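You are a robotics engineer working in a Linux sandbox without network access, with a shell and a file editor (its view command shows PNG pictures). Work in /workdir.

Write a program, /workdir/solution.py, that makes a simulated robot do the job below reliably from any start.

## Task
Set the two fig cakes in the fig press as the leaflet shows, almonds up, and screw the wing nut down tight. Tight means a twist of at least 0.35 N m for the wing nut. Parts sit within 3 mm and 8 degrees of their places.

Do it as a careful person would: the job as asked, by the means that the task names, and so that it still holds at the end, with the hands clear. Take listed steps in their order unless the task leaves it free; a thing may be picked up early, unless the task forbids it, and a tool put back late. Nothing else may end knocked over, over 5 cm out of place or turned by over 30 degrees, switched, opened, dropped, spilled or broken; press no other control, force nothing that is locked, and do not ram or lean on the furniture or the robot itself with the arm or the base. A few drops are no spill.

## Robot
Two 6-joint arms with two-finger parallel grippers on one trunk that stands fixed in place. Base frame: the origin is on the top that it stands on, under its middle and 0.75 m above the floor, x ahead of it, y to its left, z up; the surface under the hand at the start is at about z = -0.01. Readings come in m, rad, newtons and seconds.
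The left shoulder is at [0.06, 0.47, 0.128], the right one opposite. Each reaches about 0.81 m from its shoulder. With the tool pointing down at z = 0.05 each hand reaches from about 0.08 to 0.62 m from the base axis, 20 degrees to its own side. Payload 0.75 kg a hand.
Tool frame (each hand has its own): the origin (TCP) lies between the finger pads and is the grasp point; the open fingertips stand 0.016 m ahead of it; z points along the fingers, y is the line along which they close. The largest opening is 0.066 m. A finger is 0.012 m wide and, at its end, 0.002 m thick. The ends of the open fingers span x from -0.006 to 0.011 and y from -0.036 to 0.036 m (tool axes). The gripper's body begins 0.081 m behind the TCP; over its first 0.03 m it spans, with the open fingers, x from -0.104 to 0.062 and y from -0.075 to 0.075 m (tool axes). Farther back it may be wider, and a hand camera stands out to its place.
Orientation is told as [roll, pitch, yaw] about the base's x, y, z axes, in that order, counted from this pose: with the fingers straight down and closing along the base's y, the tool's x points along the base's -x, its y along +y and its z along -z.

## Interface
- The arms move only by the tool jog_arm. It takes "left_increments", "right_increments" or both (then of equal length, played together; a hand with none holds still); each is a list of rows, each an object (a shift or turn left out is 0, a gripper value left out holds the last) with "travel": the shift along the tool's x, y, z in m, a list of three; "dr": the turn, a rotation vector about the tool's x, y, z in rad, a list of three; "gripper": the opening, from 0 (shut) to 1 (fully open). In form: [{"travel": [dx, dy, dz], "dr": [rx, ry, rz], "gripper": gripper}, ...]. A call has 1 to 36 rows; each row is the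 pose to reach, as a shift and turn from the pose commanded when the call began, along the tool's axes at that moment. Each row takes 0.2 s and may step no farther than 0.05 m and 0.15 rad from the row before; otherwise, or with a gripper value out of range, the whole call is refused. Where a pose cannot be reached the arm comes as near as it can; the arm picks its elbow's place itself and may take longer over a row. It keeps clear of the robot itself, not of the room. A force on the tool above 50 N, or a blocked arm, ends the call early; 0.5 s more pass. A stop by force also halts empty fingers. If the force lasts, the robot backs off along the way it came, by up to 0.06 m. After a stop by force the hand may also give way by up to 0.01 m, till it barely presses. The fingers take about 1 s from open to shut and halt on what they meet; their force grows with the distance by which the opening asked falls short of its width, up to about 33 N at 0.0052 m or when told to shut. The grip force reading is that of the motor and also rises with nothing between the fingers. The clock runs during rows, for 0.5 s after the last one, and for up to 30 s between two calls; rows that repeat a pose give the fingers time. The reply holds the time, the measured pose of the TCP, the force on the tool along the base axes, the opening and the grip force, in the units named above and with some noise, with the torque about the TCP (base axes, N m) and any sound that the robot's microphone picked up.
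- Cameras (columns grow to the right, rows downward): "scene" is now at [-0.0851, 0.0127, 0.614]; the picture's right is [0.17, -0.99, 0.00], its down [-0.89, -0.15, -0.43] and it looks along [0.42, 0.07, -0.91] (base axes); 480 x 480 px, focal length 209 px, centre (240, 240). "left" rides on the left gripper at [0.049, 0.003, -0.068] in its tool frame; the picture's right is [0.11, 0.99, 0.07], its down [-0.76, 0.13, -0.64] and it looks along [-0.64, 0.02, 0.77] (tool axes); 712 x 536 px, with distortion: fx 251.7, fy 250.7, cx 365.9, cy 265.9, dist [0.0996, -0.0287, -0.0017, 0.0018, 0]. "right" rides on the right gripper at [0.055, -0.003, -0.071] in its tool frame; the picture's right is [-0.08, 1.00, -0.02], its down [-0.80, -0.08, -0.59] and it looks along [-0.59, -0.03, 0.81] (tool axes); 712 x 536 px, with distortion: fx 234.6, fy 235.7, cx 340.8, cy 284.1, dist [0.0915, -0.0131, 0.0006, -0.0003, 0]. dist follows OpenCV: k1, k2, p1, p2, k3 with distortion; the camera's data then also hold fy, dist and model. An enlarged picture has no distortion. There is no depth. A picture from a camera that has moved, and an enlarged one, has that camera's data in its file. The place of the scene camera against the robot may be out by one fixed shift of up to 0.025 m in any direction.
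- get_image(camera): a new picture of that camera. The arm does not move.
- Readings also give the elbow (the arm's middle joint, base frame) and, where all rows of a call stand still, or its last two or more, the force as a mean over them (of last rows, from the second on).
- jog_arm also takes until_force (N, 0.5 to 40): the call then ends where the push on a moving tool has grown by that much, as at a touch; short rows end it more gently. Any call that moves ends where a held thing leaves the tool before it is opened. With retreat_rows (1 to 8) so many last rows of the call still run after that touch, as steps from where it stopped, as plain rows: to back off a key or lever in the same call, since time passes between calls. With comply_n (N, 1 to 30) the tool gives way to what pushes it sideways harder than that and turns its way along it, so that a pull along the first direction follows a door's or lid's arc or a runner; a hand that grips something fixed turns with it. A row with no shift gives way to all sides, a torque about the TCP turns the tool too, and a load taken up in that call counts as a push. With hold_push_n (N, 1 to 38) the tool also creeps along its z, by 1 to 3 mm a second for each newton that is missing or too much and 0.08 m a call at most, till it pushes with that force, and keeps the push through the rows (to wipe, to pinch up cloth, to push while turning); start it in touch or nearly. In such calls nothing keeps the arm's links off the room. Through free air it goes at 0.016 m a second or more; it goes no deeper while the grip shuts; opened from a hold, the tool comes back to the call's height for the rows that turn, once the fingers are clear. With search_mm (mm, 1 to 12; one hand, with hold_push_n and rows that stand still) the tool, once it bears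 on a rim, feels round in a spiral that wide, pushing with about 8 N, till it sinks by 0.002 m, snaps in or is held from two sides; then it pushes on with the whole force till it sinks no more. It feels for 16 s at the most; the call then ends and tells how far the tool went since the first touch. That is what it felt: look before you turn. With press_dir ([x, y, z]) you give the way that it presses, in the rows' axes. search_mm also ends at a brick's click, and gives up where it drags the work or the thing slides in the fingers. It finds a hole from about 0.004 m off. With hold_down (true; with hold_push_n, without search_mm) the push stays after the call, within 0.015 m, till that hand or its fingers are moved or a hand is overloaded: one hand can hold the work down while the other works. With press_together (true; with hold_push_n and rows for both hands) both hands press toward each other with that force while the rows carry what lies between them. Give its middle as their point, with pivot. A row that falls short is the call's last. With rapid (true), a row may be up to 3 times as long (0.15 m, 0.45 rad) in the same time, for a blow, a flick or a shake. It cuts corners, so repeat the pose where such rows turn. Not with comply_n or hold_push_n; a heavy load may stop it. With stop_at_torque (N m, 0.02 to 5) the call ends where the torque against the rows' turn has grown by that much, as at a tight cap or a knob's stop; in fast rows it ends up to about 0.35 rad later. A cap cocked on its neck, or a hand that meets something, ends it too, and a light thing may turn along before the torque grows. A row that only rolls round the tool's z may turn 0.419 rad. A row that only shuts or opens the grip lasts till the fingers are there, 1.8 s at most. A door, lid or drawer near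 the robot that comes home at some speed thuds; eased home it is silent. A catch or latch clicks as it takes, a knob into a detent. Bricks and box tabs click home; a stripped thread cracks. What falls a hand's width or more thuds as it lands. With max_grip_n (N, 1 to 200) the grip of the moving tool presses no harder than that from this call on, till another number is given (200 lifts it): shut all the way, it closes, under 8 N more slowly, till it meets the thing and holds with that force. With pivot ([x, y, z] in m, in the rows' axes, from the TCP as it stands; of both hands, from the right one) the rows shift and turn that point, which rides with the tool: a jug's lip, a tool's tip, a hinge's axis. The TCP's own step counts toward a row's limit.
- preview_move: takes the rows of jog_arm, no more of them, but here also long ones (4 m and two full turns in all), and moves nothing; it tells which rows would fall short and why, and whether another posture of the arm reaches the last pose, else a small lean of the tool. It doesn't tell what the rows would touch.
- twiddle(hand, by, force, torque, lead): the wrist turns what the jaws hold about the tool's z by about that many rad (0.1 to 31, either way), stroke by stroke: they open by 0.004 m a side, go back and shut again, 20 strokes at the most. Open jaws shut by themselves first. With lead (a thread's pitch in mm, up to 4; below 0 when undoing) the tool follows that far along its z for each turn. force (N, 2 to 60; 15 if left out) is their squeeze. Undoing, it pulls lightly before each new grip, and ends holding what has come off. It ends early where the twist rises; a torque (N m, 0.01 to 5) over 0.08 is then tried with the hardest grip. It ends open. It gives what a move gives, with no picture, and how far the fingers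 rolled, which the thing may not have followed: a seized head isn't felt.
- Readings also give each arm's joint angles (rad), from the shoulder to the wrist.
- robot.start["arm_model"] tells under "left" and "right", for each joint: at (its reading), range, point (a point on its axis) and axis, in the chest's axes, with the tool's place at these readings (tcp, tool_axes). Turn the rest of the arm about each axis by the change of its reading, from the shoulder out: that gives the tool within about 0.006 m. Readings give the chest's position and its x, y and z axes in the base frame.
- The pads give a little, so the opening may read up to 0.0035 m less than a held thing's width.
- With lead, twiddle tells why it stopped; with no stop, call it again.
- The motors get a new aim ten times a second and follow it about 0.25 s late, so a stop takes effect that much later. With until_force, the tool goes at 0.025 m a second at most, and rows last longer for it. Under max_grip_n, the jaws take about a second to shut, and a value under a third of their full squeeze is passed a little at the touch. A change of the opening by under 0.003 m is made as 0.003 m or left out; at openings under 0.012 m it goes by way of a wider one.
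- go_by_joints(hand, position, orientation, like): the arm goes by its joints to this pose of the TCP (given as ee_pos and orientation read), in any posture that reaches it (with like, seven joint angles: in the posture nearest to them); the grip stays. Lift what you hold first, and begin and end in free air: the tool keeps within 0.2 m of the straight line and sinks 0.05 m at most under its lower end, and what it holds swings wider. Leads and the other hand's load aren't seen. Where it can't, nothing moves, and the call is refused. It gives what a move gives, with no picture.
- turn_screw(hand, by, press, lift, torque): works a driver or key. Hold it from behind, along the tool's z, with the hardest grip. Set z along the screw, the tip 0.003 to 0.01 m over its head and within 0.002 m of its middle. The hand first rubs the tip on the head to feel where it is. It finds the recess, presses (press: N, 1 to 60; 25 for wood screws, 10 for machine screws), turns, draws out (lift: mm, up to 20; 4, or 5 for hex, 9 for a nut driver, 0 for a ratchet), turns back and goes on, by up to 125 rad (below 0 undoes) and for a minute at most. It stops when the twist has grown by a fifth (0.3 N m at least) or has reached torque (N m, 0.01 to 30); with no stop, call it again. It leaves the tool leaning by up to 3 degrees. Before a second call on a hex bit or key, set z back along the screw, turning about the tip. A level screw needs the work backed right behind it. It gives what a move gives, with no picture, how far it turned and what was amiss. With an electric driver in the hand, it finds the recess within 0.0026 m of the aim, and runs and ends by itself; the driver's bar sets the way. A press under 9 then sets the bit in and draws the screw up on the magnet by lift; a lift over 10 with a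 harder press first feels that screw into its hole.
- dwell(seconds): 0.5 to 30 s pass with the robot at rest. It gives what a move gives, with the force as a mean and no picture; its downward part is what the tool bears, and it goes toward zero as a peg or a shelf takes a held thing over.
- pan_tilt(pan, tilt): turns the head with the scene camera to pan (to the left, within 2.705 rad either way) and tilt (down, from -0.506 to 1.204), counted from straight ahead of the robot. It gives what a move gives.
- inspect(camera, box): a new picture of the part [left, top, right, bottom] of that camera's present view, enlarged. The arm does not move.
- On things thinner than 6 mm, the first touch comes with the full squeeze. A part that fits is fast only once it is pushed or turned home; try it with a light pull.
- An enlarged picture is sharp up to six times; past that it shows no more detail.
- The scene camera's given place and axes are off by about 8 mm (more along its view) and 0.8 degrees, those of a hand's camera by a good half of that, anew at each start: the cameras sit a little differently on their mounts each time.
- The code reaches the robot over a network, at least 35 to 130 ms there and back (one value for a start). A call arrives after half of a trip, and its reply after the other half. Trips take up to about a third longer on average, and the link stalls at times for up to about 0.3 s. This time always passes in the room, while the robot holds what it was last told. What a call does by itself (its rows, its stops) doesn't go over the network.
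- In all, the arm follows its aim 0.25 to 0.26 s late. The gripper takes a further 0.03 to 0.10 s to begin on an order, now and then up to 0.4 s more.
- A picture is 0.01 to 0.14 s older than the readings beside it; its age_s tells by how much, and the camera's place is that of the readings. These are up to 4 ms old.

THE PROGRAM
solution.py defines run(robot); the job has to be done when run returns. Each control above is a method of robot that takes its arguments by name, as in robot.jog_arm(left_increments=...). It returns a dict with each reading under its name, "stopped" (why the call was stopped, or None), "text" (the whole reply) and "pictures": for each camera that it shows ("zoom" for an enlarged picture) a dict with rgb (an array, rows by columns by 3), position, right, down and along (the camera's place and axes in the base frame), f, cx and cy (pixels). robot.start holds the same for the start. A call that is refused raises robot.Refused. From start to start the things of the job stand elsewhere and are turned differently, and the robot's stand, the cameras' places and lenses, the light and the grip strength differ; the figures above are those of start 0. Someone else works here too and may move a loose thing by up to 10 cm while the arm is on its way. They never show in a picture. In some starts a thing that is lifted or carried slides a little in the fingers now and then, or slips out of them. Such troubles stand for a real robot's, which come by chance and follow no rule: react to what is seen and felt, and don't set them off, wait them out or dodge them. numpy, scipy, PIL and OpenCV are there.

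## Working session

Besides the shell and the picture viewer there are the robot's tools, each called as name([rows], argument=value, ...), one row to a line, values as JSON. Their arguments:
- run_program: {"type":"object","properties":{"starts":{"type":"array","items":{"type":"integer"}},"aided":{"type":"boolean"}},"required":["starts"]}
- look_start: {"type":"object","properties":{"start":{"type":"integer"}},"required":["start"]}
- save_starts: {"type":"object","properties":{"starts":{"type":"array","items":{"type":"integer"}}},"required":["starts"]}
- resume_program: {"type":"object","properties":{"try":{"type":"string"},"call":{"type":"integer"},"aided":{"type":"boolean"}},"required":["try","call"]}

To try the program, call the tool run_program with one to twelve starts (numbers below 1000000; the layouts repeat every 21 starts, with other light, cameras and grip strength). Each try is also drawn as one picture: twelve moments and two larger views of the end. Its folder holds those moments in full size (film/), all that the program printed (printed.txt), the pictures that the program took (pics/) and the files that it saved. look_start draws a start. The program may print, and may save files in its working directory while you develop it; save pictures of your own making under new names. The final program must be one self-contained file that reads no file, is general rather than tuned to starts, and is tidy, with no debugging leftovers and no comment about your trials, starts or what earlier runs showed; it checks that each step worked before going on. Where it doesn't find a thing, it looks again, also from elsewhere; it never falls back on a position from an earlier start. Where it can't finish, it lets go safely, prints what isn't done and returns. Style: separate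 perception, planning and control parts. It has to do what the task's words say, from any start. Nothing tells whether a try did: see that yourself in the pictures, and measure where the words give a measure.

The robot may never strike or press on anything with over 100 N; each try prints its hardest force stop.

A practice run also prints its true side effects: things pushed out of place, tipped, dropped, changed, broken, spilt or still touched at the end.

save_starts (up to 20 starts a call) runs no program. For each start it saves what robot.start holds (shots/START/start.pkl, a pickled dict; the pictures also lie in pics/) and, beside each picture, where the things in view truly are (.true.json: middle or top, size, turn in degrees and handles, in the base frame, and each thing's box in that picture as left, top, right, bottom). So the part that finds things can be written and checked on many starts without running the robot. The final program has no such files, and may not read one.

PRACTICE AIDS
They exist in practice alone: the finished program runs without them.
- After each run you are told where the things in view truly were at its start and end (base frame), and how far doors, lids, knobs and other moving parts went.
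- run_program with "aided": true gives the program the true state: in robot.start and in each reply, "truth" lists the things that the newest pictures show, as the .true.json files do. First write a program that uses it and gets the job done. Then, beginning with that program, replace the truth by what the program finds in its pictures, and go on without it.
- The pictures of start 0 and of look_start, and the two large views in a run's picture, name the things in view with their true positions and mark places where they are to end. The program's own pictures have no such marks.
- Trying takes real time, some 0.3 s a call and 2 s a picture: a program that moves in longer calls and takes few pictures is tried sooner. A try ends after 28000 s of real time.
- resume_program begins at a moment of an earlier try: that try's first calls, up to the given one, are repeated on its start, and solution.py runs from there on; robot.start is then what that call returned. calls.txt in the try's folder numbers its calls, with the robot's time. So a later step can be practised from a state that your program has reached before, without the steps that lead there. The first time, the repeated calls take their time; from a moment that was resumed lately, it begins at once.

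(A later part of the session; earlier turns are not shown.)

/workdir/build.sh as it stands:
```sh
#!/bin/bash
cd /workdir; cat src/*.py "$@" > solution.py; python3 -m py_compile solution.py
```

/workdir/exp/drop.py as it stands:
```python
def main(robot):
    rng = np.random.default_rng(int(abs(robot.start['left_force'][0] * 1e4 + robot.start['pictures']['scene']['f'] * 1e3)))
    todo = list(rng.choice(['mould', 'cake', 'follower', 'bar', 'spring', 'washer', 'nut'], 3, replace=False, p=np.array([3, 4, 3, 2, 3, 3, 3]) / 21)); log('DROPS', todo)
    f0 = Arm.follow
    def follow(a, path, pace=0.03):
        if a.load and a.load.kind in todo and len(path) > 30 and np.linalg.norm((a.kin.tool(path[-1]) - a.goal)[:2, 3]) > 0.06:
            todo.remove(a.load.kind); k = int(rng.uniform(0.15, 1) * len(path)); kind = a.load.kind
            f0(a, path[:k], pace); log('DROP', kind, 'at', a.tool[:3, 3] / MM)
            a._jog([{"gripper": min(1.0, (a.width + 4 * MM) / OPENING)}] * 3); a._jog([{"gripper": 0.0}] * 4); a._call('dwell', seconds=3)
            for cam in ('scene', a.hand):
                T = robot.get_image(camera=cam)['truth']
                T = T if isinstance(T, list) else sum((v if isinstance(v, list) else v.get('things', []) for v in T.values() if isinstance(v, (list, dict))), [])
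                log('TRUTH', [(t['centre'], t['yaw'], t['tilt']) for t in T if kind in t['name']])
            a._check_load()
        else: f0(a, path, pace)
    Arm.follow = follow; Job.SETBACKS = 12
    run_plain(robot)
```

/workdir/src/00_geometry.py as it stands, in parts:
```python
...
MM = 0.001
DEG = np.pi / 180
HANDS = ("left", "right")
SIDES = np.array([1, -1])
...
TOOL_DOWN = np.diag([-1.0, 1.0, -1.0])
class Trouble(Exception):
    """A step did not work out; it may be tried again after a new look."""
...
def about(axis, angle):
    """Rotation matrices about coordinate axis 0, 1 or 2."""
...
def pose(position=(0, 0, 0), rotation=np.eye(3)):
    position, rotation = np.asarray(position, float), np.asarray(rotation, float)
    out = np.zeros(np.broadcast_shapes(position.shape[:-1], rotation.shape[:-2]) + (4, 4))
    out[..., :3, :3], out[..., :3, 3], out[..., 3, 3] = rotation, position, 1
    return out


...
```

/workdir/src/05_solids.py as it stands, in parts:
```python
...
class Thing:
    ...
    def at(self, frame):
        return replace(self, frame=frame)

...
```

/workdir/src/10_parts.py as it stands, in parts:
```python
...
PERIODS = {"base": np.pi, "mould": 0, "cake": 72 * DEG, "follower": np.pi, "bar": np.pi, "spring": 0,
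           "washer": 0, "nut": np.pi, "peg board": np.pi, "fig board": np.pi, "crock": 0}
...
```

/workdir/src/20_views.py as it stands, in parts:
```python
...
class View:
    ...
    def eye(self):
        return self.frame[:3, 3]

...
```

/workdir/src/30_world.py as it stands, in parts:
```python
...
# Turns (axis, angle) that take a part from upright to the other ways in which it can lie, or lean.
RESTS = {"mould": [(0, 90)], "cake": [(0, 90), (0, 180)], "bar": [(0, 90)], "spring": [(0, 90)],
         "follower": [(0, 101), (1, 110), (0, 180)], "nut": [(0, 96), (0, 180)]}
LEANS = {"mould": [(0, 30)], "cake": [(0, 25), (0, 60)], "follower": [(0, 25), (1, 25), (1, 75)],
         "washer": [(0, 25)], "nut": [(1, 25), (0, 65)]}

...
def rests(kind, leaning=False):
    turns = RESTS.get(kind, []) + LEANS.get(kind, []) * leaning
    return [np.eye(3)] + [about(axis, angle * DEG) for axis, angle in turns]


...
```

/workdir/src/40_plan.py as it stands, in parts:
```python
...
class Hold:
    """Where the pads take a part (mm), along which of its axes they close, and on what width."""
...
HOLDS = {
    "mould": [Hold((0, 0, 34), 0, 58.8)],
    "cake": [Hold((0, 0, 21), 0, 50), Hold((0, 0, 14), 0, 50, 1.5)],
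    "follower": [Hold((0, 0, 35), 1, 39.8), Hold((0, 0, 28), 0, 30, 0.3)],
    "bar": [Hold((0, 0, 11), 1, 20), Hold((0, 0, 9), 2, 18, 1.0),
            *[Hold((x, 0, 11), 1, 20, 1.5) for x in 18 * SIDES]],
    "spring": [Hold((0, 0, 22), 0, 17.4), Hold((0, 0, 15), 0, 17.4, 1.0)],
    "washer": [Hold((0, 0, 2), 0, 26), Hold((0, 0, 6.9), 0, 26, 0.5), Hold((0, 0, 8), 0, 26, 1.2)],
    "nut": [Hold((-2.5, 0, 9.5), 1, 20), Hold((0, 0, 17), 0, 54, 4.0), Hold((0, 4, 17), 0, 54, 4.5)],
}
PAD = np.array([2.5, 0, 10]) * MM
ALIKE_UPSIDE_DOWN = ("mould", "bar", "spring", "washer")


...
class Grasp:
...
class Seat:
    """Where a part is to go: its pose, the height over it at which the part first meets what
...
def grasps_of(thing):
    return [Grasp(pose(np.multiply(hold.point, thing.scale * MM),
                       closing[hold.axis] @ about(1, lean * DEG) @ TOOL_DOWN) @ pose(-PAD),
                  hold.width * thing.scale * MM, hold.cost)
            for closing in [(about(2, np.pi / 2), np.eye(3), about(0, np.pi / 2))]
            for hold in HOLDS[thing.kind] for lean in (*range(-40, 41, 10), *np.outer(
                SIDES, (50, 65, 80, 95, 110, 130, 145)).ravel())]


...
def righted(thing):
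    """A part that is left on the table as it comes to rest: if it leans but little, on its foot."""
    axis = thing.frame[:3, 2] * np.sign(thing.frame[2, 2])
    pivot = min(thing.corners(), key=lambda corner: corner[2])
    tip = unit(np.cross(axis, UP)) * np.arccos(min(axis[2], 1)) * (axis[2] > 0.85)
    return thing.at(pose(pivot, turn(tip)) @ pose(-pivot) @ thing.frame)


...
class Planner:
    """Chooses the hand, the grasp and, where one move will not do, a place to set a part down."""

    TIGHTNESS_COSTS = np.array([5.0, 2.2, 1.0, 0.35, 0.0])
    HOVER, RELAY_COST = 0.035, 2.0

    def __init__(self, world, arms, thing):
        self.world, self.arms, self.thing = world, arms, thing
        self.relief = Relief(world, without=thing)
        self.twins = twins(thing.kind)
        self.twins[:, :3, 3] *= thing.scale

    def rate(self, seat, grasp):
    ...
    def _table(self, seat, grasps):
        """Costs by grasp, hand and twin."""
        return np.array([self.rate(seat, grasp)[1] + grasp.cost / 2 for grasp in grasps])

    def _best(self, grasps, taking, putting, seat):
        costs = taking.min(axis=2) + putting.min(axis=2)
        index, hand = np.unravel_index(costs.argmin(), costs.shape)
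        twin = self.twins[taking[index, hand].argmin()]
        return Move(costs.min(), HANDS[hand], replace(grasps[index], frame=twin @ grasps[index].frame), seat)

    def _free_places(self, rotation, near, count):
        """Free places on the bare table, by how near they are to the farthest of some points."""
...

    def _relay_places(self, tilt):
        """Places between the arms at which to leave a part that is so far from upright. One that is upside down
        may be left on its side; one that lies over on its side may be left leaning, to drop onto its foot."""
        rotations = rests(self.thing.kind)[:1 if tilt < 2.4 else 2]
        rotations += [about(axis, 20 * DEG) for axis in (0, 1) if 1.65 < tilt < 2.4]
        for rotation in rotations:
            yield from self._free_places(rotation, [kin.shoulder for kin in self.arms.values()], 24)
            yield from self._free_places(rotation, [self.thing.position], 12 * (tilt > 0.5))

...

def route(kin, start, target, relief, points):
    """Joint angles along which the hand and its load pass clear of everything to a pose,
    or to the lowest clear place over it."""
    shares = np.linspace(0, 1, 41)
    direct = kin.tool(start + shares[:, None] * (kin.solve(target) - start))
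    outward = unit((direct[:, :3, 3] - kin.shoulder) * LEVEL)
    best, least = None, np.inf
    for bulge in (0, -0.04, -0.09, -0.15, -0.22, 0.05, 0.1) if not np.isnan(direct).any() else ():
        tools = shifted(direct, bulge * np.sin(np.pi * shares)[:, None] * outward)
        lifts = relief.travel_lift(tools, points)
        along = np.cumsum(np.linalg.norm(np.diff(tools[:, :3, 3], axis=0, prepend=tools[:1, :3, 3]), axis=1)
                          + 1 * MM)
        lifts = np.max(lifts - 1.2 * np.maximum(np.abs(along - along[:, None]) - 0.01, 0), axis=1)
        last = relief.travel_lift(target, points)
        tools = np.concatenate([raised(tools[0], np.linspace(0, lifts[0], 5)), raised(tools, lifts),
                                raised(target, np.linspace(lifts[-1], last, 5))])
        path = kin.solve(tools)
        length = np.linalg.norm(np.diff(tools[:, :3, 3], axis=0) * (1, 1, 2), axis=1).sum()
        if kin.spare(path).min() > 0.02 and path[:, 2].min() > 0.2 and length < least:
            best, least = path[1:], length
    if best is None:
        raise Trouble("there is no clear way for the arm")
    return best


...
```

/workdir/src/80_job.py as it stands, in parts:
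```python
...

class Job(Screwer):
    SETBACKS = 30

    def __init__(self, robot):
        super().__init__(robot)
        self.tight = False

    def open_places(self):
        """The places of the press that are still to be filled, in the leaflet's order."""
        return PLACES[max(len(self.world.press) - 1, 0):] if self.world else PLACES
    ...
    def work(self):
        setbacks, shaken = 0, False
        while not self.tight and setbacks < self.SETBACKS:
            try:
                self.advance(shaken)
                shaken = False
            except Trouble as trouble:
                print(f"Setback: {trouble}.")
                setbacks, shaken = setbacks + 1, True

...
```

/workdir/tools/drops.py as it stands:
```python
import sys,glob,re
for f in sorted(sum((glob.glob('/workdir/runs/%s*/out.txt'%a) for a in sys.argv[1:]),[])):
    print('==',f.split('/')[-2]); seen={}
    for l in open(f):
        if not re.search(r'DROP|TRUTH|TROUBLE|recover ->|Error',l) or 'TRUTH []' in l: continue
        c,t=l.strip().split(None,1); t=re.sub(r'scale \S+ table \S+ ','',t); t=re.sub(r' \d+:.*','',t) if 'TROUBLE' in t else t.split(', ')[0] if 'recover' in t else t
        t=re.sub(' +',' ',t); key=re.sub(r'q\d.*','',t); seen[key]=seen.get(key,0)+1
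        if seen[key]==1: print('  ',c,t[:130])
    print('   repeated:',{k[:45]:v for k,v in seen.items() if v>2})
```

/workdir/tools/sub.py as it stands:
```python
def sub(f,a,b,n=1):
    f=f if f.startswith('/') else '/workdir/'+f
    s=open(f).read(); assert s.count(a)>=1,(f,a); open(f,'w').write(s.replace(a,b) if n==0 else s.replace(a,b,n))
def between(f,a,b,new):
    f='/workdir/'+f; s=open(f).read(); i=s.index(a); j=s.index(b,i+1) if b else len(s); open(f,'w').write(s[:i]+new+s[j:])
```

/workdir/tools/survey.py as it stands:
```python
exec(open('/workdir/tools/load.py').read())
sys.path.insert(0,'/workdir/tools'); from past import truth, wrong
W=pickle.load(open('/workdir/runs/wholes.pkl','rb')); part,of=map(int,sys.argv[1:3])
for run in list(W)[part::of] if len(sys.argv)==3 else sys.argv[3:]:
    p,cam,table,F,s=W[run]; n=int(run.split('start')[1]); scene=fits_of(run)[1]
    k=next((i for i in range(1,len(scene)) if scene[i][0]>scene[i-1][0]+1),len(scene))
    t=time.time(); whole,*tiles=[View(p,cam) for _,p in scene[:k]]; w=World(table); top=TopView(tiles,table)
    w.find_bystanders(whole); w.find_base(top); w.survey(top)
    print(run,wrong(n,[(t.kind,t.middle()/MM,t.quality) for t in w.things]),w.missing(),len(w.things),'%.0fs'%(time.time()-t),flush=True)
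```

```bash
cd /workdir && export OMP_NUM_THREADS=1 && python3 - <<'E'
exec(open('tools/sub.py').read())
between('src/40_plan.py','    def _relay_places(self, tilt):','def route(','''    def _relay_stages(self):
        """Sets of places at which to leave the part on its way, each a step farther from the seat:
        upright, leaning so that it drops onto its foot, and on its side."""
        kind, tilt = self.thing.kind, min(map(tilt_of, self.thing.frame @ self.twins))
        stages = [[np.eye(3)], [about(axis, 20 * DEG) for axis in range(1 + (PERIODS[kind] == np.pi))],
                  [rotation for rotation in rests(kind) if abs(rotation[2, 2]) < 0.5]]
        spots = [([kin.shoulder for kin in self.arms.values()], 24), ([self.thing.position], 12)]
        for rotations in stages[:3 if tilt > 0.5 else 1]:
            yield [place for rotation in rotations for near, count in spots
                   for place in self._free_places(rotation, near, count)]

    def next_move(self, seat, hands=HANDS):
        """The best move of the part to its seat, or else toward it, by one of some hands."""
        grasps = grasps_of(self.thing)
        taking = self._table(Seat(self.thing.frame), grasps)
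        taking[:, [hand not in hands for hand in HANDS]] = np.inf
        finishing = self._table(seat, grasps)
        best = self._best(grasps, taking, finishing, seat)
        for places in self._relay_stages() if best.cost > taking.min() + finishing.min() + self.RELAY_COST else ():
            for place in places:
                retaking = self._table(Seat(righted(self.thing.at(place.frame)).frame), grasps)
                onward = self._best(grasps, retaking, finishing, None).cost
                putting = self._table(place, grasps) + self.RELAY_COST + onward
                best = min(best, self._best(grasps, taking, putting, place), key=lambda move: move.cost)
                finishing = np.minimum(finishing, putting)
            if best.cost < self.FAIR_COST:
                break
        if np.isinf(best.cost):
            raise Trouble(f"there is no way to move the {self.thing.kind}")
        return best


''')
sub('src/40_plan.py','    HOVER, RELAY_COST = 0.035, 2.0','    HOVER, RELAY_COST, FAIR_COST = 0.035, 2.0, 14.0')
sub('src/40_plan.py','''"bar": [Hold((0, 0, 11), 1, 20), Hold((0, 0, 9), 2, 18, 1.0),
            *[Hold((x, 0, 11), 1, 20, 1.5) for x in 18 * SIDES]],''','''"bar": [Hold((0, 0, 11), 1, 20), *[Hold((x, 0, 11), 1, 20, 1.5) for x in 18 * SIDES]],''')
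sub('src/40_plan.py','''    return [Grasp(pose(np.multiply(hold.point, thing.scale * MM),
                       closing[hold.axis] @ about(1, lean * DEG) @ TOOL_DOWN) @ pose(-PAD),
                  hold.width * thing.scale * MM, hold.cost)
            for closing in [(about(2, np.pi / 2), np.eye(3), about(0, np.pi / 2))]
            for hold in HOLDS[thing.kind] for lean in (*range(-40, 41, 10), *np.outer(
                SIDES, (50, 65, 80, 95, 110, 130, 145)).ravel())]
''','''    size, closing = thing.scale * MM, (about(2, np.pi / 2), np.eye(3))
    return [Grasp(pose(np.multiply(hold.point, size), closing[hold.axis] @ about(1, lean) @ TOOL_DOWN) @ pose(-PAD),
                  hold.width * size, hold.cost) for hold in HOLDS[thing.kind] for lean in GRASP_LEANS]
''')
sub('src/40_plan.py','''PAD = np.array([2.5, 0, 10]) * MM
''','''PAD = np.array([2.5, 0, 10]) * MM
GRASP_LEANS = np.unique(np.outer(SIDES, (0, 10, 20, 30, 40, 50, 65, 80, 95, 110, 130, 145))) * DEG
''')
sub('src/30_world.py','''"cake": [(0, 90), (0, 180)], "bar": [(0, 90)], "spring": [(0, 90)],''','''"cake": [(0, 90), (0, 180)], "spring": [(0, 90)],''')
sub('src/30_world.py','''         "washer": [(0, 25)], "nut"''','''         "bar": [(1, 10), (1, 22)], "washer": [(0, 25)], "nut"''')
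E
(timeout 570 python3 tools/lying.py 8 follower  > /tmp/a.txt 2>&1 & timeout 570 python3 tools/lying.py 8 nut spring > /tmp/b.txt 2>&1; wait); cat /tmp/a.txt /tmp/b.txt
```

```text
follower 0 S S S S S S S S 0s
follower 101 101,S X[ 305 -102] 20,S S S 20,S S 20,S 10s
follower 110 20,S 110,20,S 20,S 20,S 110,20,S 20,S 20,S 110,20,S 21s
follower 180 110,20,S X[ 305 -102] 101,S 110,20,S 110,20,S 101,S 101,20,S 101,S 25s
nut 0 0,S 0,S S S S S S 0,S 3s
nut 96 96,20,S 20,S 96,20,S 20,S 20,0,S 96,20,S 20,S X[ 162 -317] 26s
nut 180 X[  65 -293] 96,20,S X[315 242] 96,20,S 96,96,20,S 96,20,S X[321 148] X[ 162 -317] 35s
spring 0 S S S S S S S S 1s
```

```bash
cd /workdir && export OMP_NUM_THREADS=1 && sed -n 1,32p src/00_geometry.py && python3 - <<'E'
exec(open('tools/sub.py').read())
sub('src/80_job.py','''            except Trouble as trouble:
                print(f"Setback''','''            except (Trouble, *NUMERICAL_ERRORS) as trouble:
                print(f"Setback''')
sub('src/80_job.py','''class Job(Screwer):
''','''# A picture or a pose that is of no use may also show as an error of the numerical libraries.
NUMERICAL_ERRORS = (ValueError, IndexError, cv2.error)


class Job(Screwer):
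    """Goes through the leaflet's steps, and looks at everything anew after each setback."""

''')
E
(timeout 570 python3 tools/mock.py 0 1 2 3 4 5 6 7 8 9 10 11 12 13 14 15 16 17 18 19 > /tmp/a.txt 2>&1 & timeout 570 python3 tools/survey.py 0 1 > /tmp/b.txt 2>&1; wait); cat /tmp/a.txt /tmp/b.txt | cut -c1-200
```

```text
"""Assembles the fig press: moulds, cakes, followers, bar, spring, washer and wing nut.

The file has five parts: geometry, perception, planning, control and the job itself.
Lengths are in m, angles in rad; a pose is a 4 x 4 matrix in the base frame.
"""
import copy
import itertools
from dataclasses import dataclass, field, replace
from functools import cached_property, lru_cache

import cv2
import numpy as np
from scipy.optimize import least_squares
from scipy.spatial.transform import Rotation

MM = 0.001
DEG = np.pi / 180
HANDS = ("left", "right")
SIDES = np.array([1, -1])
UP = np.array([0.0, 0.0, 1.0])
LEVEL = np.array([1.0, 1.0, 0.0])
TOOL_DOWN = np.diag([-1.0, 1.0, -1.0])


class Trouble(Exception):
    """A step did not work out; it may be tried again after a new look."""


# ======================================================================================
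# Geometry
# ======================================================================================

0 mou:l10 mou:l10 cak:l10 cak:l10 fol:r20 fol:l20 bar:r10 bar:l0 spr:l0 was:l10 nut:r0 nut:l0 calls 800 pics 119 cpu 53
1 mou:r10 mou:l20 cak:r20 cak:l30 fol:l30 fol:l30 bar:r0 bar:l0 spr:l0 was:l0 nut:l0 calls 763 pics 114 cpu 36
2 mou:r10 mou:l10 cak:l10 cak:l10 fol:r10 fol:l0 bar:r0 bar:l0 spr:l10 was:l20 nut:r0 nut:l0 calls 797 pics 119 cpu 47
3 mou:l10 mou:l10 cak:r10 cak:l20 fol:r10 fol:r0 fol:l10 bar:r20 spr:l0 was:l0 nut:l0 calls 763 pics 114 cpu 30
4 mou:r10 mou:l10 cak:r10 cak:r0 cak:l10 fol:r10 fol:l10 bar:r20 spr:l0 was:l0 nut:l0 calls 755 pics 114 cpu 38
Setback: the fingers did not close on the nut.
Setback: the fingers did not close on the nut.
Setback: the fingers did not close on the nut.
Setback: the fingers did not close on the nut.
Setback: the fingers did not close on the nut.
Setback: the fingers did not close on the nut.
Setback: the fingers did not close on the nut.
Setback: the fingers did not close on the nut.
Setback: the fingers did not close on the nut.
Setback: the fingers did not close on the nut.
5 mou:l0 mou:l10 cak:l10 cak:l10 fol:r10 fol:l20 bar:r10 spr:r10 was:r10 nut:r0 calls 852 pics 113 cpu 39
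6 mou:l10 mou:l10 cak:l0 cak:l10 fol:r10 fol:r0 fol:l10 bar:r30 spr:l10 was:l20 nut:r0 nut:l0 calls 799 pics 119 cpu 43
7 mou:l10 mou:l10 cak:r10 cak:l20 fol:r10 fol:l20 bar:r20 spr:l0 was:l0 nut:l0 calls 718 pics 109 cpu 20
8 mou:r10 mou:l10 cak:r10 cak:l20 fol:r0 fol:l10 bar:r20 spr:l0 was:l0 nut:l0 calls 713 pics 109 cpu 21
9 mou:l10 mou:l10 cak:r10 cak:r0 cak:l10 fol:r10 fol:r0 fol:l10 bar:r30 spr:l10 was:l0 nut:l0 calls 800 pics 119 cpu 50
10 mou:l0 mou:l10 cak:l10 cak:l10 fol:r10 fol:l10 bar:r10 spr:r10 was:r10 nut:r20 nut:l0 calls 766 pics 114 cpu 35
11 mou:l0 mou:l10 cak:r10 cak:r10 fol:r0 fol:r0 fol:l0 bar:r10 spr:l10 was:l10 nut:l0 calls 750 pics 114 cpu 31
12 mou:l10 mou:l10 cak:l10 cak:l10 fol:r10 fol:r0 fol:l0 bar:r20 spr:r20 was:r20 nut:r0 nut:l0 calls 804 pics 119 cpu 44
13 mou:r10 mou:l10 cak:l10 cak:l10 fol:r10 fol:l30 bar:r0 bar:l0 spr:l10 was:l20 nut:r0 nut:l0 calls 806 pics 119 cpu 60
026_start11 [] [] 18 19s
026_start3 [] [] 18 20s
026_start6 [] [] 18 18s
026_start7 [] [] 18 19s
027_start11 [] [] 18 18s
027_start12 [] [] 18 20s
027_start13 [] [] 18 20s
027_start14 [] [] 18 20s
027_start15 [] [] 18 17s
027_start3 [] [] 18 18s
030_start14 [] [] 18 19s
030_start16 [] [] 18 18s
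030_start17 [] [] 18 19s
030_start18 [] [] 18 20s
030_start21 [] [] 18 16s
030_start23 [] [] 18 19s
030_start25 [] [] 18 19s
030_start26 [] [] 18 21s
030_start40 [] [] 18 18s
031_start10 [] [] 18 20s
031_start34 [] [] 18 19s
031_start43 [] [] 18 19s
031_start48 ['base [351  80  75] q0.52 off 89'] [] 18 19s
031_start49 [] [] 18 19s
031_start50 [] [] 18 19s
031_start55 [] [] 18 18s
031_start61 [] [] 18 17s
031_start9 [] [] 18 20s
```

```bash
cd /workdir && export OMP_NUM_THREADS=1 && python3 - <<'E'
exec(open('tools/sub.py').read())
sub('src/40_plan.py','Hold((0, 0, 17), 0, 54, 4.0), Hold((0, 4, 17), 0, 54, 4.5)','Hold((0, 0, 17), 0, 54, 9.0), Hold((0, 4, 17), 0, 54, 9.5)')
E
grep -h -A4 "=== nut" runs/03[01]*/out.txt | grep next_move | awk '{print $6}' | sort -n | tr '\n' ' '
(timeout 570 python3 tools/mock.py 5 14 15 16 > /tmp/a.txt 2>&1 & timeout 570 python3 tools/mock.py 17 18 19 > /tmp/b.txt 2>&1; wait); cat /tmp/a.txt /tmp/b.txt | cut -c1-200; sed -i 's/Job.SETBACKS = 12/Job.SETBACKS = 16/' exp/drop.py; ./build.sh exp/debug.py
```

```text
1.0 1.0 1.0 1.0 1.1 1.1 1.4 1.4 1.8 1.8 2.0 2.1 3.0 3.0 3.0 3.0 3.0 3.0 3.1 3.1 3.1 3.1 3.1 3.1 3.1 3.1 3.4 3.4 3.5 3.5 3.8 3.8 4.7 5.0 5.0 8.6 5 mou:l0 mou:l10 cak:l10 cak:l10 fol:r10 fol:l20 bar:r10 spr:r10 was:r10 nut:r30 nut:l0 calls 760 pics 114 cpu 33
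14 mou:r10 mou:l10 cak:l10 cak:l10 fol:r10 fol:l0 bar:r30 spr:l0 was:l20 nut:r0 nut:l0 calls 759 pics 114 cpu 47
15 mou:r10 mou:l10 cak:l10 cak:l10 fol:r10 fol:l10 bar:r20 spr:r20 was:r20 nut:r0 nut:l0 calls 763 pics 114 cpu 34
16 mou:r10 mou:l10 cak:r10 cak:l20 fol:r10 fol:l10 bar:r30 spr:l0 was:l0 nut:l0 calls 723 pics 109 cpu 21
17 mou:l10 mou:l10 cak:l0 cak:l10 fol:r10 fol:l10 bar:l20 spr:r20 was:r10 nut:r0 nut:l0 calls 756 pics 114 cpu 34
18 mou:r20 mou:l10 cak:l0 cak:r10 cak:l10 fol:r0 fol:r0 bar:r10 spr:r10 was:r10 nut:r0 calls 749 pics 114 cpu 39
19 mou:r10 mou:r0 mou:l10 cak:l10 cak:l10 fol:l10 fol:r10 fol:l10 bar:r20 spr:r20 was:r20 nut:r0 nut:l0 calls 840 pics 124 cpu 55
```

run_program(starts=[20,105,107,108,110,113,115,117,123,124])

```text
start 20: the program ran to its end; ended at 1430 s after 1179 calls; force stops 0; side effects: none; picture: runs/033_start20/film.png
truly, at the start (base frame, m): press base middle [0.175, 0.076, 0.08], turned -96.0 degrees; steel mould middle [0.306, -0.243, 0.018], turned -59.0 degrees; fig cake middle [0.421, 0.27, 0.016], turned 145.0 degrees; wooden follower middle [0.245, 0.29, 0.017], turned -114.0 degrees; steel mould middle [0.308, -0.156, 0.018], turned -113.0 degrees; fig cake middle [0.391, 0.18, 0.016], turned 35.0 degrees; wooden follower middle [0.147, 0.356, 0.017], turned -35.0 degrees; press bar middle [0.406, -0.147, 0.002], turned -91.0 degrees; press spring middle [0.207, -0.141, 0.017], turned -157.0 degrees; brass washer middle [0.195, -0.208, 0.016], turned -97.0 degrees; wing nut middle [0.179, -0.29, 0.014], turned -23.0 degrees; peg board middle [0.194, -0.208, 0.005], turned -101.0 degrees; fig board middle [0.4, 0.247, -0.003], turned -111.0 degrees; stoneware crock middle [0.519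, -0.42, 0.064], turned -130.0 degrees; leaflet middle [0.581, 0.372, 0.117], turned -89.0 degrees
truly, at the end (base frame, m): press base middle [0.175, 0.072, 0.08], turned -96.0 degrees; steel mould middle [0.167, -0.001, 0.047], turned -157.0 degrees; wooden follower middle [0.167, -0.001, 0.081], turned 83.0 degrees; steel mould middle [0.183, 0.145, 0.047], turned 169.0 degrees; fig cake middle [0.166, 0.0, 0.043], turned -64.0 degrees; wooden follower middle [0.184, 0.144, 0.082], turned 84.0 degrees; press bar middle [0.176, 0.072, 0.102], turned -96.0 degrees; press spring middle [0.175, 0.072, 0.128], turned -134.0 degrees; brass washer middle [0.175, 0.071, 0.146], turned -74.0 degrees; wing nut middle [0.175, 0.071, 0.162], turned 114.0 degrees; stoneware crock middle [0.519, -0.42, 0.064], turned -130.0 degrees; peg board middle [0.194, -0.208, 0.005], turned -101.0 degrees; fig board middle [0.4, 0.248, -0.003], turned -111.0 degrees; leaflet middle [0.581, 0.372, 0.117], turned -89.0 degrees
1176  finish -> nut at [ -2.9  -1.  148.8]
Done: the press is assembled and its nut is tight.
1179  end t=1889 cpu=141

start 105: the program ran to its end; ended at 1462 s after 1161 calls; force stops 0; side effects: none; picture: runs/033_start105/film.png
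truly, at the start (base frame, m): press base middle [0.302, 0.119, 0.076], turned -84.0 degrees; steel mould middle [0.205, 0.388, 0.015], turned -125.0 degrees; fig cake middle [0.346, 0.408, 0.015], turned 51.0 degrees; wooden follower middle [0.328, -0.108, 0.014], turned -84.0 degrees; steel mould middle [0.108, 0.297, 0.015], turned -99.0 degrees; fig cake middle [0.321, 0.305, 0.015], turned -9.0 degrees; wooden follower middle [0.234, -0.223, 0.014], turned 12.0 degrees; press bar middle [0.491, -0.098, -0.001], turned -126.0 degrees; press spring middle [0.124, 0.021, 0.014], turned 63.0 degrees; brass washer middle [0.122, -0.06, 0.013], turned 80.0 degrees; wing nut middle [0.104, -0.13, 0.012], turned -176.0 degrees; peg board middle [0.122, -0.06, 0.003], turned -84.0 degrees; fig board middle [0.325, 0.373, -0.005], turned -99.0 degrees; leaflet middle [0.527, 0.45, 0.133], turned -84.0 degrees
truly, at the end (base frame, m): press base middle [0.303, 0.119, 0.076], turned -85.0 degrees; steel mould middle [0.297, 0.191, 0.043], turned -45.0 degrees; wooden follower middle [0.297, 0.191, 0.076], turned -86.0 degrees; steel mould middle [0.309, 0.048, 0.043], turned -155.0 degrees; wooden follower middle [0.308, 0.048, 0.076], turned -86.0 degrees; press bar middle [0.303, 0.12, 0.097], turned -86.0 degrees; press spring middle [0.303, 0.119, 0.121], turned 88.0 degrees; brass washer middle [0.303, 0.119, 0.139], turned -51.0 degrees; wing nut middle [0.303, 0.119, 0.155], turned 61.0 degrees; fig board middle [0.325, 0.373, -0.005], turned -99.0 degrees; leaflet middle [0.527, 0.45, 0.133], turned -84.0 degrees
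1158  finish -> nut at [  0.2  -0.7 148.3]
Done: the press is assembled and its nut is tight.
1161  end t=1979 cpu=146

start 107: the program ran to its end; ended at 1572 s after 1306 calls; force stops 0; side effects: none; picture: runs/033_start107/film.png
truly, at the start (base frame, m): press base middle [0.31, 0.1, 0.068], turned -103.0 degrees; steel mould middle [0.275, -0.055, 0.013], turned -128.0 degrees; fig cake middle [0.394, 0.39, 0.013], turned 149.0 degrees; wooden follower middle [0.224, 0.306, 0.012], turned -114.0 degrees; steel mould middle [0.155, 0.27, 0.013], turned -98.0 degrees; fig cake middle [0.343, 0.3, 0.013], turned 53.0 degrees; wooden follower middle [0.29, -0.205, 0.012], turned -39.0 degrees; press bar middle [0.438, -0.097, -0.001], turned -80.0 degrees; press spring middle [0.18, -0.048, 0.012], turned 136.0 degrees; brass washer middle [0.165, -0.131, 0.011], turned -92.0 degrees; wing nut middle [0.143, -0.195, 0.01], turned 33.0 degrees; peg board middle [0.165, -0.131, 0.001], turned -93.0 degrees; fig board middle [0.367, 0.351, -0.005], turned -110.0 degrees; leaflet middle [0.66, 0.288, 0.12], turned -97.0 degrees
truly, at the end (base frame, m): press base middle [0.311, 0.101, 0.068], turned -103.0 degrees; steel mould middle [0.296, 0.039, 0.038], turned -47.0 degrees; wooden follower middle [0.325, 0.164, 0.069], turned -103.0 degrees; steel mould middle [0.326, 0.165, 0.038], turned 24.0 degrees; wooden follower middle [0.295, 0.039, 0.069], turned 76.0 degrees; press bar middle [0.31, 0.102, 0.087], turned 76.0 degrees; press spring middle [0.312, 0.102, 0.11], turned 159.0 degrees; brass washer middle [0.31, 0.101, 0.126], turned -94.0 degrees; wing nut middle [0.311, 0.101, 0.14], turned -42.0 degrees; fig board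 middle [0.368, 0.351, -0.005], turned -110.0 degrees
1303  finish -> nut at [  0.2   1.9 149.8]
Done: the press is assembled and its nut is tight.
1306  end t=2096 cpu=219

start 108: the program ran to its end; ended at 1273 s after 1079 calls; force stops 0; side effects: none; picture: runs/033_start108/film.png
truly, at the start (base frame, m): press base middle [0.169, 0.049, 0.082], turned -101.0 degrees; steel mould middle [0.066, 0.306, 0.021], turned -128.0 degrees; fig cake middle [0.007, -0.153, 0.021], turned -87.0 degrees; wooden follower middle [0.244, -0.142, 0.02], turned -138.0 degrees; steel mould middle [0.185, 0.249, 0.021], turned -118.0 degrees; fig cake middle [0.04, -0.25, 0.021], turned -148.0 degrees; wooden follower middle [0.169, -0.311, 0.02], turned -32.0 degrees; press bar middle [0.322, -0.2, 0.006], turned -105.0 degrees; press spring middle [0.322, 0.325, 0.02], turned -128.0 degrees; brass washer middle [0.332, 0.247, 0.02], turned 101.0 degrees; wing nut middle [0.342, 0.155, 0.018], turned 6.0 degrees; peg board middle [0.332, 0.247, 0.009], turned -88.0 degrees; leaflet middle [0.567, 0.291, 0.124], turned -111.0 degrees; fig board middle [0.029, -0.194, 0.002], turned -74.0 degrees; stoneware crock middle [0.401, -0.458, 0.072], turned -150.0 degrees
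truly, at the end (base frame, m): press base middle [0.172, 0.05, 0.082], turned -101.0 degrees; steel mould middle [0.186, 0.12, 0.05], turned -5.0 degrees; fig cake middle [0.186, 0.12, 0.046], turned -50.0 degrees; wooden follower middle [0.185, 0.119, 0.083], turned -101.0 degrees; steel mould middle [0.158, -0.02, 0.05], turned 155.0 degrees; fig cake middle [0.158, -0.019, 0.046], turned 57.0 degrees; wooden follower middle [0.157, -0.019, 0.083], turned -101.0 degrees; press bar middle [0.171, 0.05, 0.104], turned -101.0 degrees; press spring middle [0.172, 0.05, 0.128], turned 69.0 degrees; brass washer middle [0.172, 0.049, 0.146], turned 55.0 degrees; wing nut middle [0.172, 0.05, 0.162], turned -57.0 degrees; stoneware crock middle [0.401, -0.458, 0.072], turned -150.0 degrees; peg board middle [0.332, 0.247, 0.009], turned -88.0 degrees; leaflet middle [0.567, 0.291, 0.124], turned -111.0 degrees
1076  finish -> nut at [  0.8  -0.4 149.1]
Done: the press is assembled and its nut is tight.
1079  end t=1709 cpu=115

start 110: the program ran to its end; ended at 1383 s after 1079 calls; force stops 0; side effects: none; picture: runs/033_start110/film.png
truly, at the start (base frame, m): press base middle [0.142, 0.02, 0.076], turned -95.0 degrees; steel mould middle [0.117, 0.328, 0.016], turned -62.0 degrees; fig cake middle [0.307, 0.242, 0.017], turned -8.0 degrees; wooden follower middle [0.277, -0.097, 0.015], turned -109.0 degrees; steel mould middle [0.09, 0.23, 0.016], turned -134.0 degrees; fig cake middle [0.298, 0.149, 0.017], turned 9.0 degrees; wooden follower middle [0.235, -0.263, 0.015], turned -39.0 degrees; press bar middle [0.327, -0.174, 0.001], turned -99.0 degrees; press spring middle [0.134, -0.173, 0.015], turned -115.0 degrees;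 brass washer middle [0.133, -0.237, 0.015], turned -106.0 degrees; wing nut middle [0.126, -0.302, 0.013], turned -37.0 degrees; fig board middle [0.301, 0.194, -0.002], turned -80.0 degrees; leaflet middle [0.498, 0.332, 0.121], turned -92.0 degrees; peg board middle [0.133, -0.237, 0.004], turned -91.0 degrees; stoneware crock middle [0.415, -0.457, 0.06], turned -145.0 degrees
truly, at the end (base frame, m): press base middle [0.143, 0.019, 0.076], turned -96.0 degrees; steel mould middle [0.15, 0.088, 0.044], turned 39.0 degrees; fig cake middle [0.151, 0.088, 0.04], turned 73.0 degrees; wooden follower middle [0.15, 0.089, 0.077], turned -95.0 degrees; steel mould middle [0.136, -0.05, 0.044], turned 178.0 degrees; wooden follower middle [0.137, -0.049, 0.076], turned -95.0 degrees; press bar middle [0.143, 0.019, 0.096], turned -95.0 degrees; press spring middle [0.144, 0.019, 0.12], turned -121.0 degrees; brass washer middle [0.144, 0.019, 0.137], turned -81.0 degrees; wing nut middle [0.143, 0.019, 0.153], turned 96.0 degrees; stoneware crock middle [0.415, -0.457, 0.06], turned -145.0 degrees; leaflet middle [0.498, 0.332, 0.121], turned -92.0 degrees; peg board middle [0.133, -0.238, 0.004], turned -91.0 degrees; fig board middle [0.301, 0.194, -0.002], turned -80.0 degrees
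1076  finish -> nut at [  0.5  -0.2 148.5]
Done: the press is assembled and its nut is tight.
1079  end t=1842 cpu=122

start 113: the program ran to its end; ended at 1452 s after 1233 calls; force stops 0; side effects: none; picture: runs/033_start113/film.png
truly, at the start (base frame, m): press base middle [0.217, 0.069, 0.072], turned -95.0 degrees; steel mould middle [0.101, 0.306, 0.016], turned -55.0 degrees; fig cake middle [0.164, -0.14, 0.016], turned 153.0 degrees; wooden follower middle [0.173, 0.332, 0.015], turned -91.0 degrees; steel mould middle [0.313, -0.149, 0.016], turned -77.0 degrees; fig cake middle [0.164, -0.231, 0.016], turned 48.0 degrees; wooden follower middle [0.3, -0.24, 0.015], turned -49.0 degrees; press bar middle [0.391, -0.117, 0.002], turned -102.0 degrees; press spring middle [0.319, 0.421, 0.015], turned 88.0 degrees; brass washer middle [0.325, 0.346, 0.014], turned 85.0 degrees; wing nut middle [0.355, 0.281, 0.013], turned 94.0 degrees; fig board middle [0.153, -0.185, -0.002], turned -87.0 degrees; peg board middle [0.325, 0.346, 0.005], turned -81.0 degrees; leaflet middle [0.517, 0.387, 0.129], turned -100.0 degrees; stoneware crock middle [0.62, -0.318, 0.066], turned -100.0 degrees
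truly, at the end (base frame, m): press base middle [0.217, 0.072, 0.072], turned -95.0 degrees; steel mould middle [0.223, 0.138, 0.042], turned 1.0 degrees; fig cake middle [0.224, 0.139, 0.039], turned 167.0 degrees; wooden follower middle [0.224, 0.138, 0.074], turned -97.0 degrees; steel mould middle [0.21, 0.007, 0.042], turned -171.0 degrees; fig cake middle [0.21, 0.006, 0.038], turned 51.0 degrees; wooden follower middle [0.209, 0.007, 0.073], turned -96.0 degrees; press bar middle [0.217, 0.072, 0.092], turned -97.0 degrees; press spring middle [0.217, 0.072, 0.115], turned 153.0 degrees; brass washer middle [0.217, 0.072, 0.131], turned 156.0 degrees; wing nut middle [0.217, 0.072, 0.146], turned 127.0 degrees; peg board middle [0.325, 0.346, 0.005], turned -81.0 degrees; leaflet middle [0.517, 0.387, 0.129], turned -100.0 degrees; fig board middle [0.153, -0.185, -0.002], turned -87.0 degrees
1230  finish -> nut at [  2.7  -0.1 148.3]
Done: the press is assembled and its nut is tight.
1233  end t=2116 cpu=184

start 115: the program ran to its end; ended at 1424 s after 1123 calls; force stops 0; side effects: none; picture: runs/033_start115/film.png
truly, at the start (base frame, m): press base middle [0.139, 0.027, 0.082], turned -103.0 degrees; steel mould middle [0.18, 0.3, 0.018], turned -85.0 degrees; fig cake middle [0.311, 0.316, 0.018], turned -24.0 degrees; wooden follower middle [0.289, -0.062, 0.017], turned -146.0 degrees; steel mould middle [0.282, 0.077, 0.018], turned -108.0 degrees; fig cake middle [0.267, 0.234, 0.018], turned 103.0 degrees; wooden follower middle [0.297, -0.258, 0.017], turned -65.0 degrees; press bar middle [0.408, -0.131, 0.002], turned -100.0 degrees; press spring middle [0.094, -0.173, 0.017], turned -102.0 degrees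; brass washer middle [0.052, -0.234, 0.017], turned 55.0 degrees; wing nut middle [0.021, -0.312, 0.015], turned -21.0 degrees; leaflet middle [0.469, 0.268, 0.128], turned -99.0 degrees; fig board middle [0.29, 0.266, -0.002], turned -99.0 degrees; stoneware crock middle [0.477, -0.489, 0.07], turned -50.0 degrees; peg board middle [0.052, -0.234, 0.006], turned -113.0 degrees
truly, at the end (base frame, m): press base middle [0.141, 0.027, 0.082], turned -104.0 degrees; steel mould middle [0.158, 0.1, 0.048], turned 12.0 degrees; fig cake middle [0.157, 0.101, 0.044], turned 80.0 degrees; wooden follower middle [0.158, 0.101, 0.083], turned -104.0 degrees; steel mould middle [0.123, -0.046, 0.048], turned -110.0 degrees; wooden follower middle [0.123, -0.045, 0.083], turned -104.0 degrees; press bar middle [0.14, 0.027, 0.105], turned -104.0 degrees; press spring middle [0.141, 0.028, 0.13], turned -146.0 degrees; brass washer middle [0.14, 0.027, 0.149], turned 39.0 degrees; wing nut middle [0.141, 0.027, 0.166], turned -106.0 degrees; stoneware crock middle [0.477, -0.489, 0.07], turned -50.0 degrees; fig board middle [0.29, 0.266, -0.002], turned -99.0 degrees; leaflet middle [0.469, 0.268, 0.128], turned -99.0 degrees; peg board middle [0.052, -0.234, 0.006], turned -114.0 degrees
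1120  finish -> nut at [ -0.6   0.6 149. ]
Done: the press is assembled and its nut is tight.
1123  end t=1885 cpu=131

start 117: the program ran to its end; ended at 1530 s after 1230 calls; force stops 0; side effects: none; picture: runs/033_start117/film.png
truly, at the start (base frame, m): press base middle [0.227, 0.045, 0.079], turned -109.0 degrees; steel mould middle [0.228, 0.377, 0.017], turned -141.0 degrees; fig cake middle [0.454, 0.263, 0.017], turned -107.0 degrees; wooden follower middle [0.291, -0.13, 0.016], turned -144.0 degrees; steel mould middle [0.28, 0.273, 0.017], turned -104.0 degrees; fig cake middle [0.423, 0.17, 0.017], turned -89.0 degrees; wooden follower middle [0.3, -0.243, 0.016], turned 5.0 degrees; press bar middle [0.441, -0.122, 0.002], turned -71.0 degrees; press spring middle [0.137, -0.116, 0.016], turned 36.0 degrees; brass washer middle [0.114, -0.198, 0.016], turned 85.0 degrees; wing nut middle [0.1, -0.259, 0.014], turned -47.0 degrees; peg board middle [0.114, -0.198, 0.005], turned -113.0 degrees; fig board middle [0.445, 0.227, -0.002], turned -96.0 degrees; leaflet middle [0.653, 0.228, 0.115], turned -112.0 degrees; stoneware crock middle [0.457, -0.501, 0.06], turned -117.0 degrees
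truly, at the end (base frame, m): press base middle [0.228, 0.044, 0.079], turned -109.0 degrees; steel mould middle [0.253, 0.112, 0.046], turned -87.0 degrees; wooden follower middle [0.253, 0.112, 0.08], turned -109.0 degrees; steel mould middle [0.205, -0.024, 0.047], turned 146.0 degrees; fig cake middle [0.205, -0.024, 0.042], turned -133.0 degrees; wooden follower middle [0.205, -0.024, 0.08], turned 71.0 degrees; press bar middle [0.229, 0.044, 0.101], turned -109.0 degrees; press spring middle [0.229, 0.045, 0.126], turned 34.0 degrees; brass washer middle [0.229, 0.045, 0.144], turned 77.0 degrees; wing nut middle [0.228, 0.044, 0.16], turned 73.0 degrees; stoneware crock middle [0.457, -0.501, 0.06], turned -117.0 degrees; peg board middle [0.114, -0.198, 0.005], turned -113.0 degrees
1227  finish -> nut at [ -1.4   0.7 149. ]
Done: the press is assembled and its nut is tight.
1230  end t=2016 cpu=170

start 123: the program ran to its end; ended at 1402 s after 1112 calls; force stops 0; side effects: none; picture: runs/033_start123/film.png
truly, at the start (base frame, m): press base middle [0.267, -0.037, 0.077], turned -88.0 degrees; steel mould middle [0.103, 0.23, 0.021], turned -89.0 degrees; fig cake middle [0.295, 0.289, 0.022], turned -142.0 degrees; wooden follower middle [0.363, -0.172, 0.02], turned -59.0 degrees; steel mould middle [0.099, 0.121, 0.021], turned -118.0 degrees; fig cake middle [0.342, 0.222, 0.022], turned -42.0 degrees; wooden follower middle [0.412, -0.307, 0.02], turned -14.0 degrees; press bar middle [0.497, -0.258, 0.007], turned -90.0 degrees; press spring middle [0.23, -0.249, 0.02], turned -168.0 degrees; wing nut middle [0.202, -0.383, 0.018], turned -83.0 degrees; peg board middle [0.226, -0.309, 0.01], turned -94.0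 degrees; fig board middle [0.338, 0.253, 0.004], turned -59.0 degrees; leaflet middle [0.591, 0.284, 0.132], turned -74.0 degrees; stoneware crock middle [0.639, -0.516, 0.071], turned -106.0 degrees
truly, at the end (base frame, m): press base middle [0.267, -0.033, 0.077], turned -88.0 degrees; steel mould middle [0.266, 0.032, 0.047], turned 33.0 degrees; wooden follower middle [0.266, 0.032, 0.078], turned 92.0 degrees; steel mould middle [0.269, -0.099, 0.047], turned -68.0 degrees; wooden follower middle [0.27, -0.099, 0.078], turned 91.0 degrees; press bar middle [0.268, -0.033, 0.096], turned -89.0 degrees; press spring middle [0.268, -0.034, 0.119], turned 52.0 degrees; brass washer middle [0.267, -0.034, 0.135], turned 91.0 degrees; wing nut middle [0.267, -0.033, 0.149], turned 45.0 degrees; peg board middle [0.226, -0.31, 0.01], turned -94.0 degrees; fig board middle [0.338, 0.253, 0.004], turned -59.0 degrees
1109  finish -> nut at [  0.   -0.1 148.8]
Done: the press is assembled and its nut is tight.
1112  end t=1825 cpu=136

start 124: the program ran to its end; ended at 1451 s after 1143 calls; force stops 0; side effects: none; picture: runs/033_start124/film.png
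truly, at the start (base frame, m): press base middle [0.26, 0.058, 0.074], turned -66.0 degrees; steel mould middle [0.425, -0.262, 0.014], turned -68.0 degrees; fig cake middle [0.371, 0.358, 0.015], turned -44.0 degrees; wooden follower middle [0.273, 0.315, 0.013], turned -65.0 degrees; steel mould middle [0.321, -0.103, 0.014], turned -114.0 degrees; fig cake middle [0.417, 0.272, 0.015], turned 133.0 degrees; wooden follower middle [0.095, 0.301, 0.013], turned -49.0 degrees; press bar middle [0.449, -0.061, -0.001], turned -120.0 degrees; press spring middle [0.235, -0.118, 0.013], turned -35.0 degrees; brass washer middle [0.222, -0.203, 0.013], turned -82.0 degrees; wing nut middle [0.209, -0.272, 0.011], turned -132.0 degrees; fig board middle [0.391, 0.307, -0.005], turned -71.0 degrees; peg board middle [0.222, -0.203, 0.002], turned -88.0 degrees; leaflet middle [0.595, 0.411, 0.116], turned -84.0 degrees
truly, at the end (base frame, m): press base middle [0.265, 0.057, 0.074], turned -67.0 degrees; steel mould middle [0.292, -0.007, 0.042], turned -121.0 degrees; wooden follower middle [0.238, 0.121, 0.075], turned -68.0 degrees; steel mould middle [0.238, 0.121, 0.042], turned 157.0 degrees; wooden follower middle [0.292, -0.007, 0.075], turned -68.0 degrees; press bar middle [0.265, 0.058, 0.094], turned -68.0 degrees; press spring middle [0.265, 0.057, 0.118], turned 180.0 degrees; brass washer middle [0.265, 0.057, 0.136], turned -92.0 degrees; wing nut middle [0.265, 0.057, 0.151], turned 123.0 degrees; fig board middle [0.391, 0.307, -0.005], turned -71.0 degrees; peg board middle [0.222, -0.204, 0.002], turned -88.0 degrees; leaflet middle [0.595, 0.411, 0.116], turned -84.0 degrees
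1140  finish -> nut at [ -2.2  -1.5 149.9]
Done: the press is assembled and its nut is tight.
1143  end t=1841 cpu=128
```

```bash
cd /workdir && python3 tools/drops.py 033 | grep -v "repeated: {}"; cat tools/tight.py | head -20; python3 tools/tight.py 033 2>&1 | cut -c1-200 | tail -12
```

```text
== 033_start105
== 033_start107
   324 TROUBLE the cake slid in the fingers
   351 recover -> cake [344 300 14] t1 q0.62
   915 TROUBLE the nut slipped out of the left hand
   942 recover -> nut [158 29 3] t99 q0.55
   942 TROUBLE there is no way to move the nut
== 033_start108
== 033_start110
== 033_start113
   121 TROUBLE the mould slipped out of the left hand
   124 TROUBLE the left arm was stopped: stopped in row 1 (left hand): the held thing left the tool; the commanded pose is now the measur
   151 recover -> mould [238 330 18] t0 q0.64
   431 TROUBLE the follower is not where it was expected
   458 recover -> follower [123 282 17] t1 q0.62
   628 TROUBLE the bar slipped out of the right hand
   655 recover -> bar [329 -58 3] t0 q0.91
== 033_start115
   496 TROUBLE the bar is not where it was expected
   514 recover -> bar [403 -68 4] t1 q0.83
== 033_start117
   381 TROUBLE the fingers did not close on the follower
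   408 recover -> follower [324 -52 17] t1 q0.61
== 033_start123
== 033_start124
== 033_start20
   139 TROUBLE the mould is not where it was expected
   157 recover -> mould [312 -60 21] t0 q0.60
"""compact trace of the tightening"""
import sys,re
for run in sys.argv[1:]:
    on=False; out=[]
    for l in open('/workdir/runs/%s/out.txt'%run):
        l=re.sub(r'\[ +','[',re.sub(' +',' ',l.strip()))
        if 'torque grew' in l: on=True; out.append('\n STOP@'+l.split()[0])
        elif not on: continue
        m=re.search(r'twist -> z (\S+) miss \[(\S+) (\S+) ([^\] ]+) ?\] q6 (\S+) Fz (\S+) Tz (\S+)',l)
        if m: out.append('%s:%d/%s/%.0f'%(m[5],float(m[7])*100,m[6],(float(m[2])**2+float(m[3])**2)**.5))
        elif 'press_yaw' in l: out.append('<%s>'%l.split()[-1])
        elif re.search('push_down|tighten|TROUBLE|rise|finish',l): out.append('{%s}'%(l[:12]+l[-75:] if 'rise' in l else l[:90]))
    print(run,*out)
Traceback (most recent call last):
  File "/workdir/tools/tight.py", line 5, in <module>
    for l in open('/workdir/runs/%s/out.txt'%run):
             ~~~~^^^^^^^^^^^^^^^^^^^^^^^^^^^^^^^^
FileNotFoundError: [Errno 2] No such file or directory: '/workdir/runs/033/out.txt'
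```

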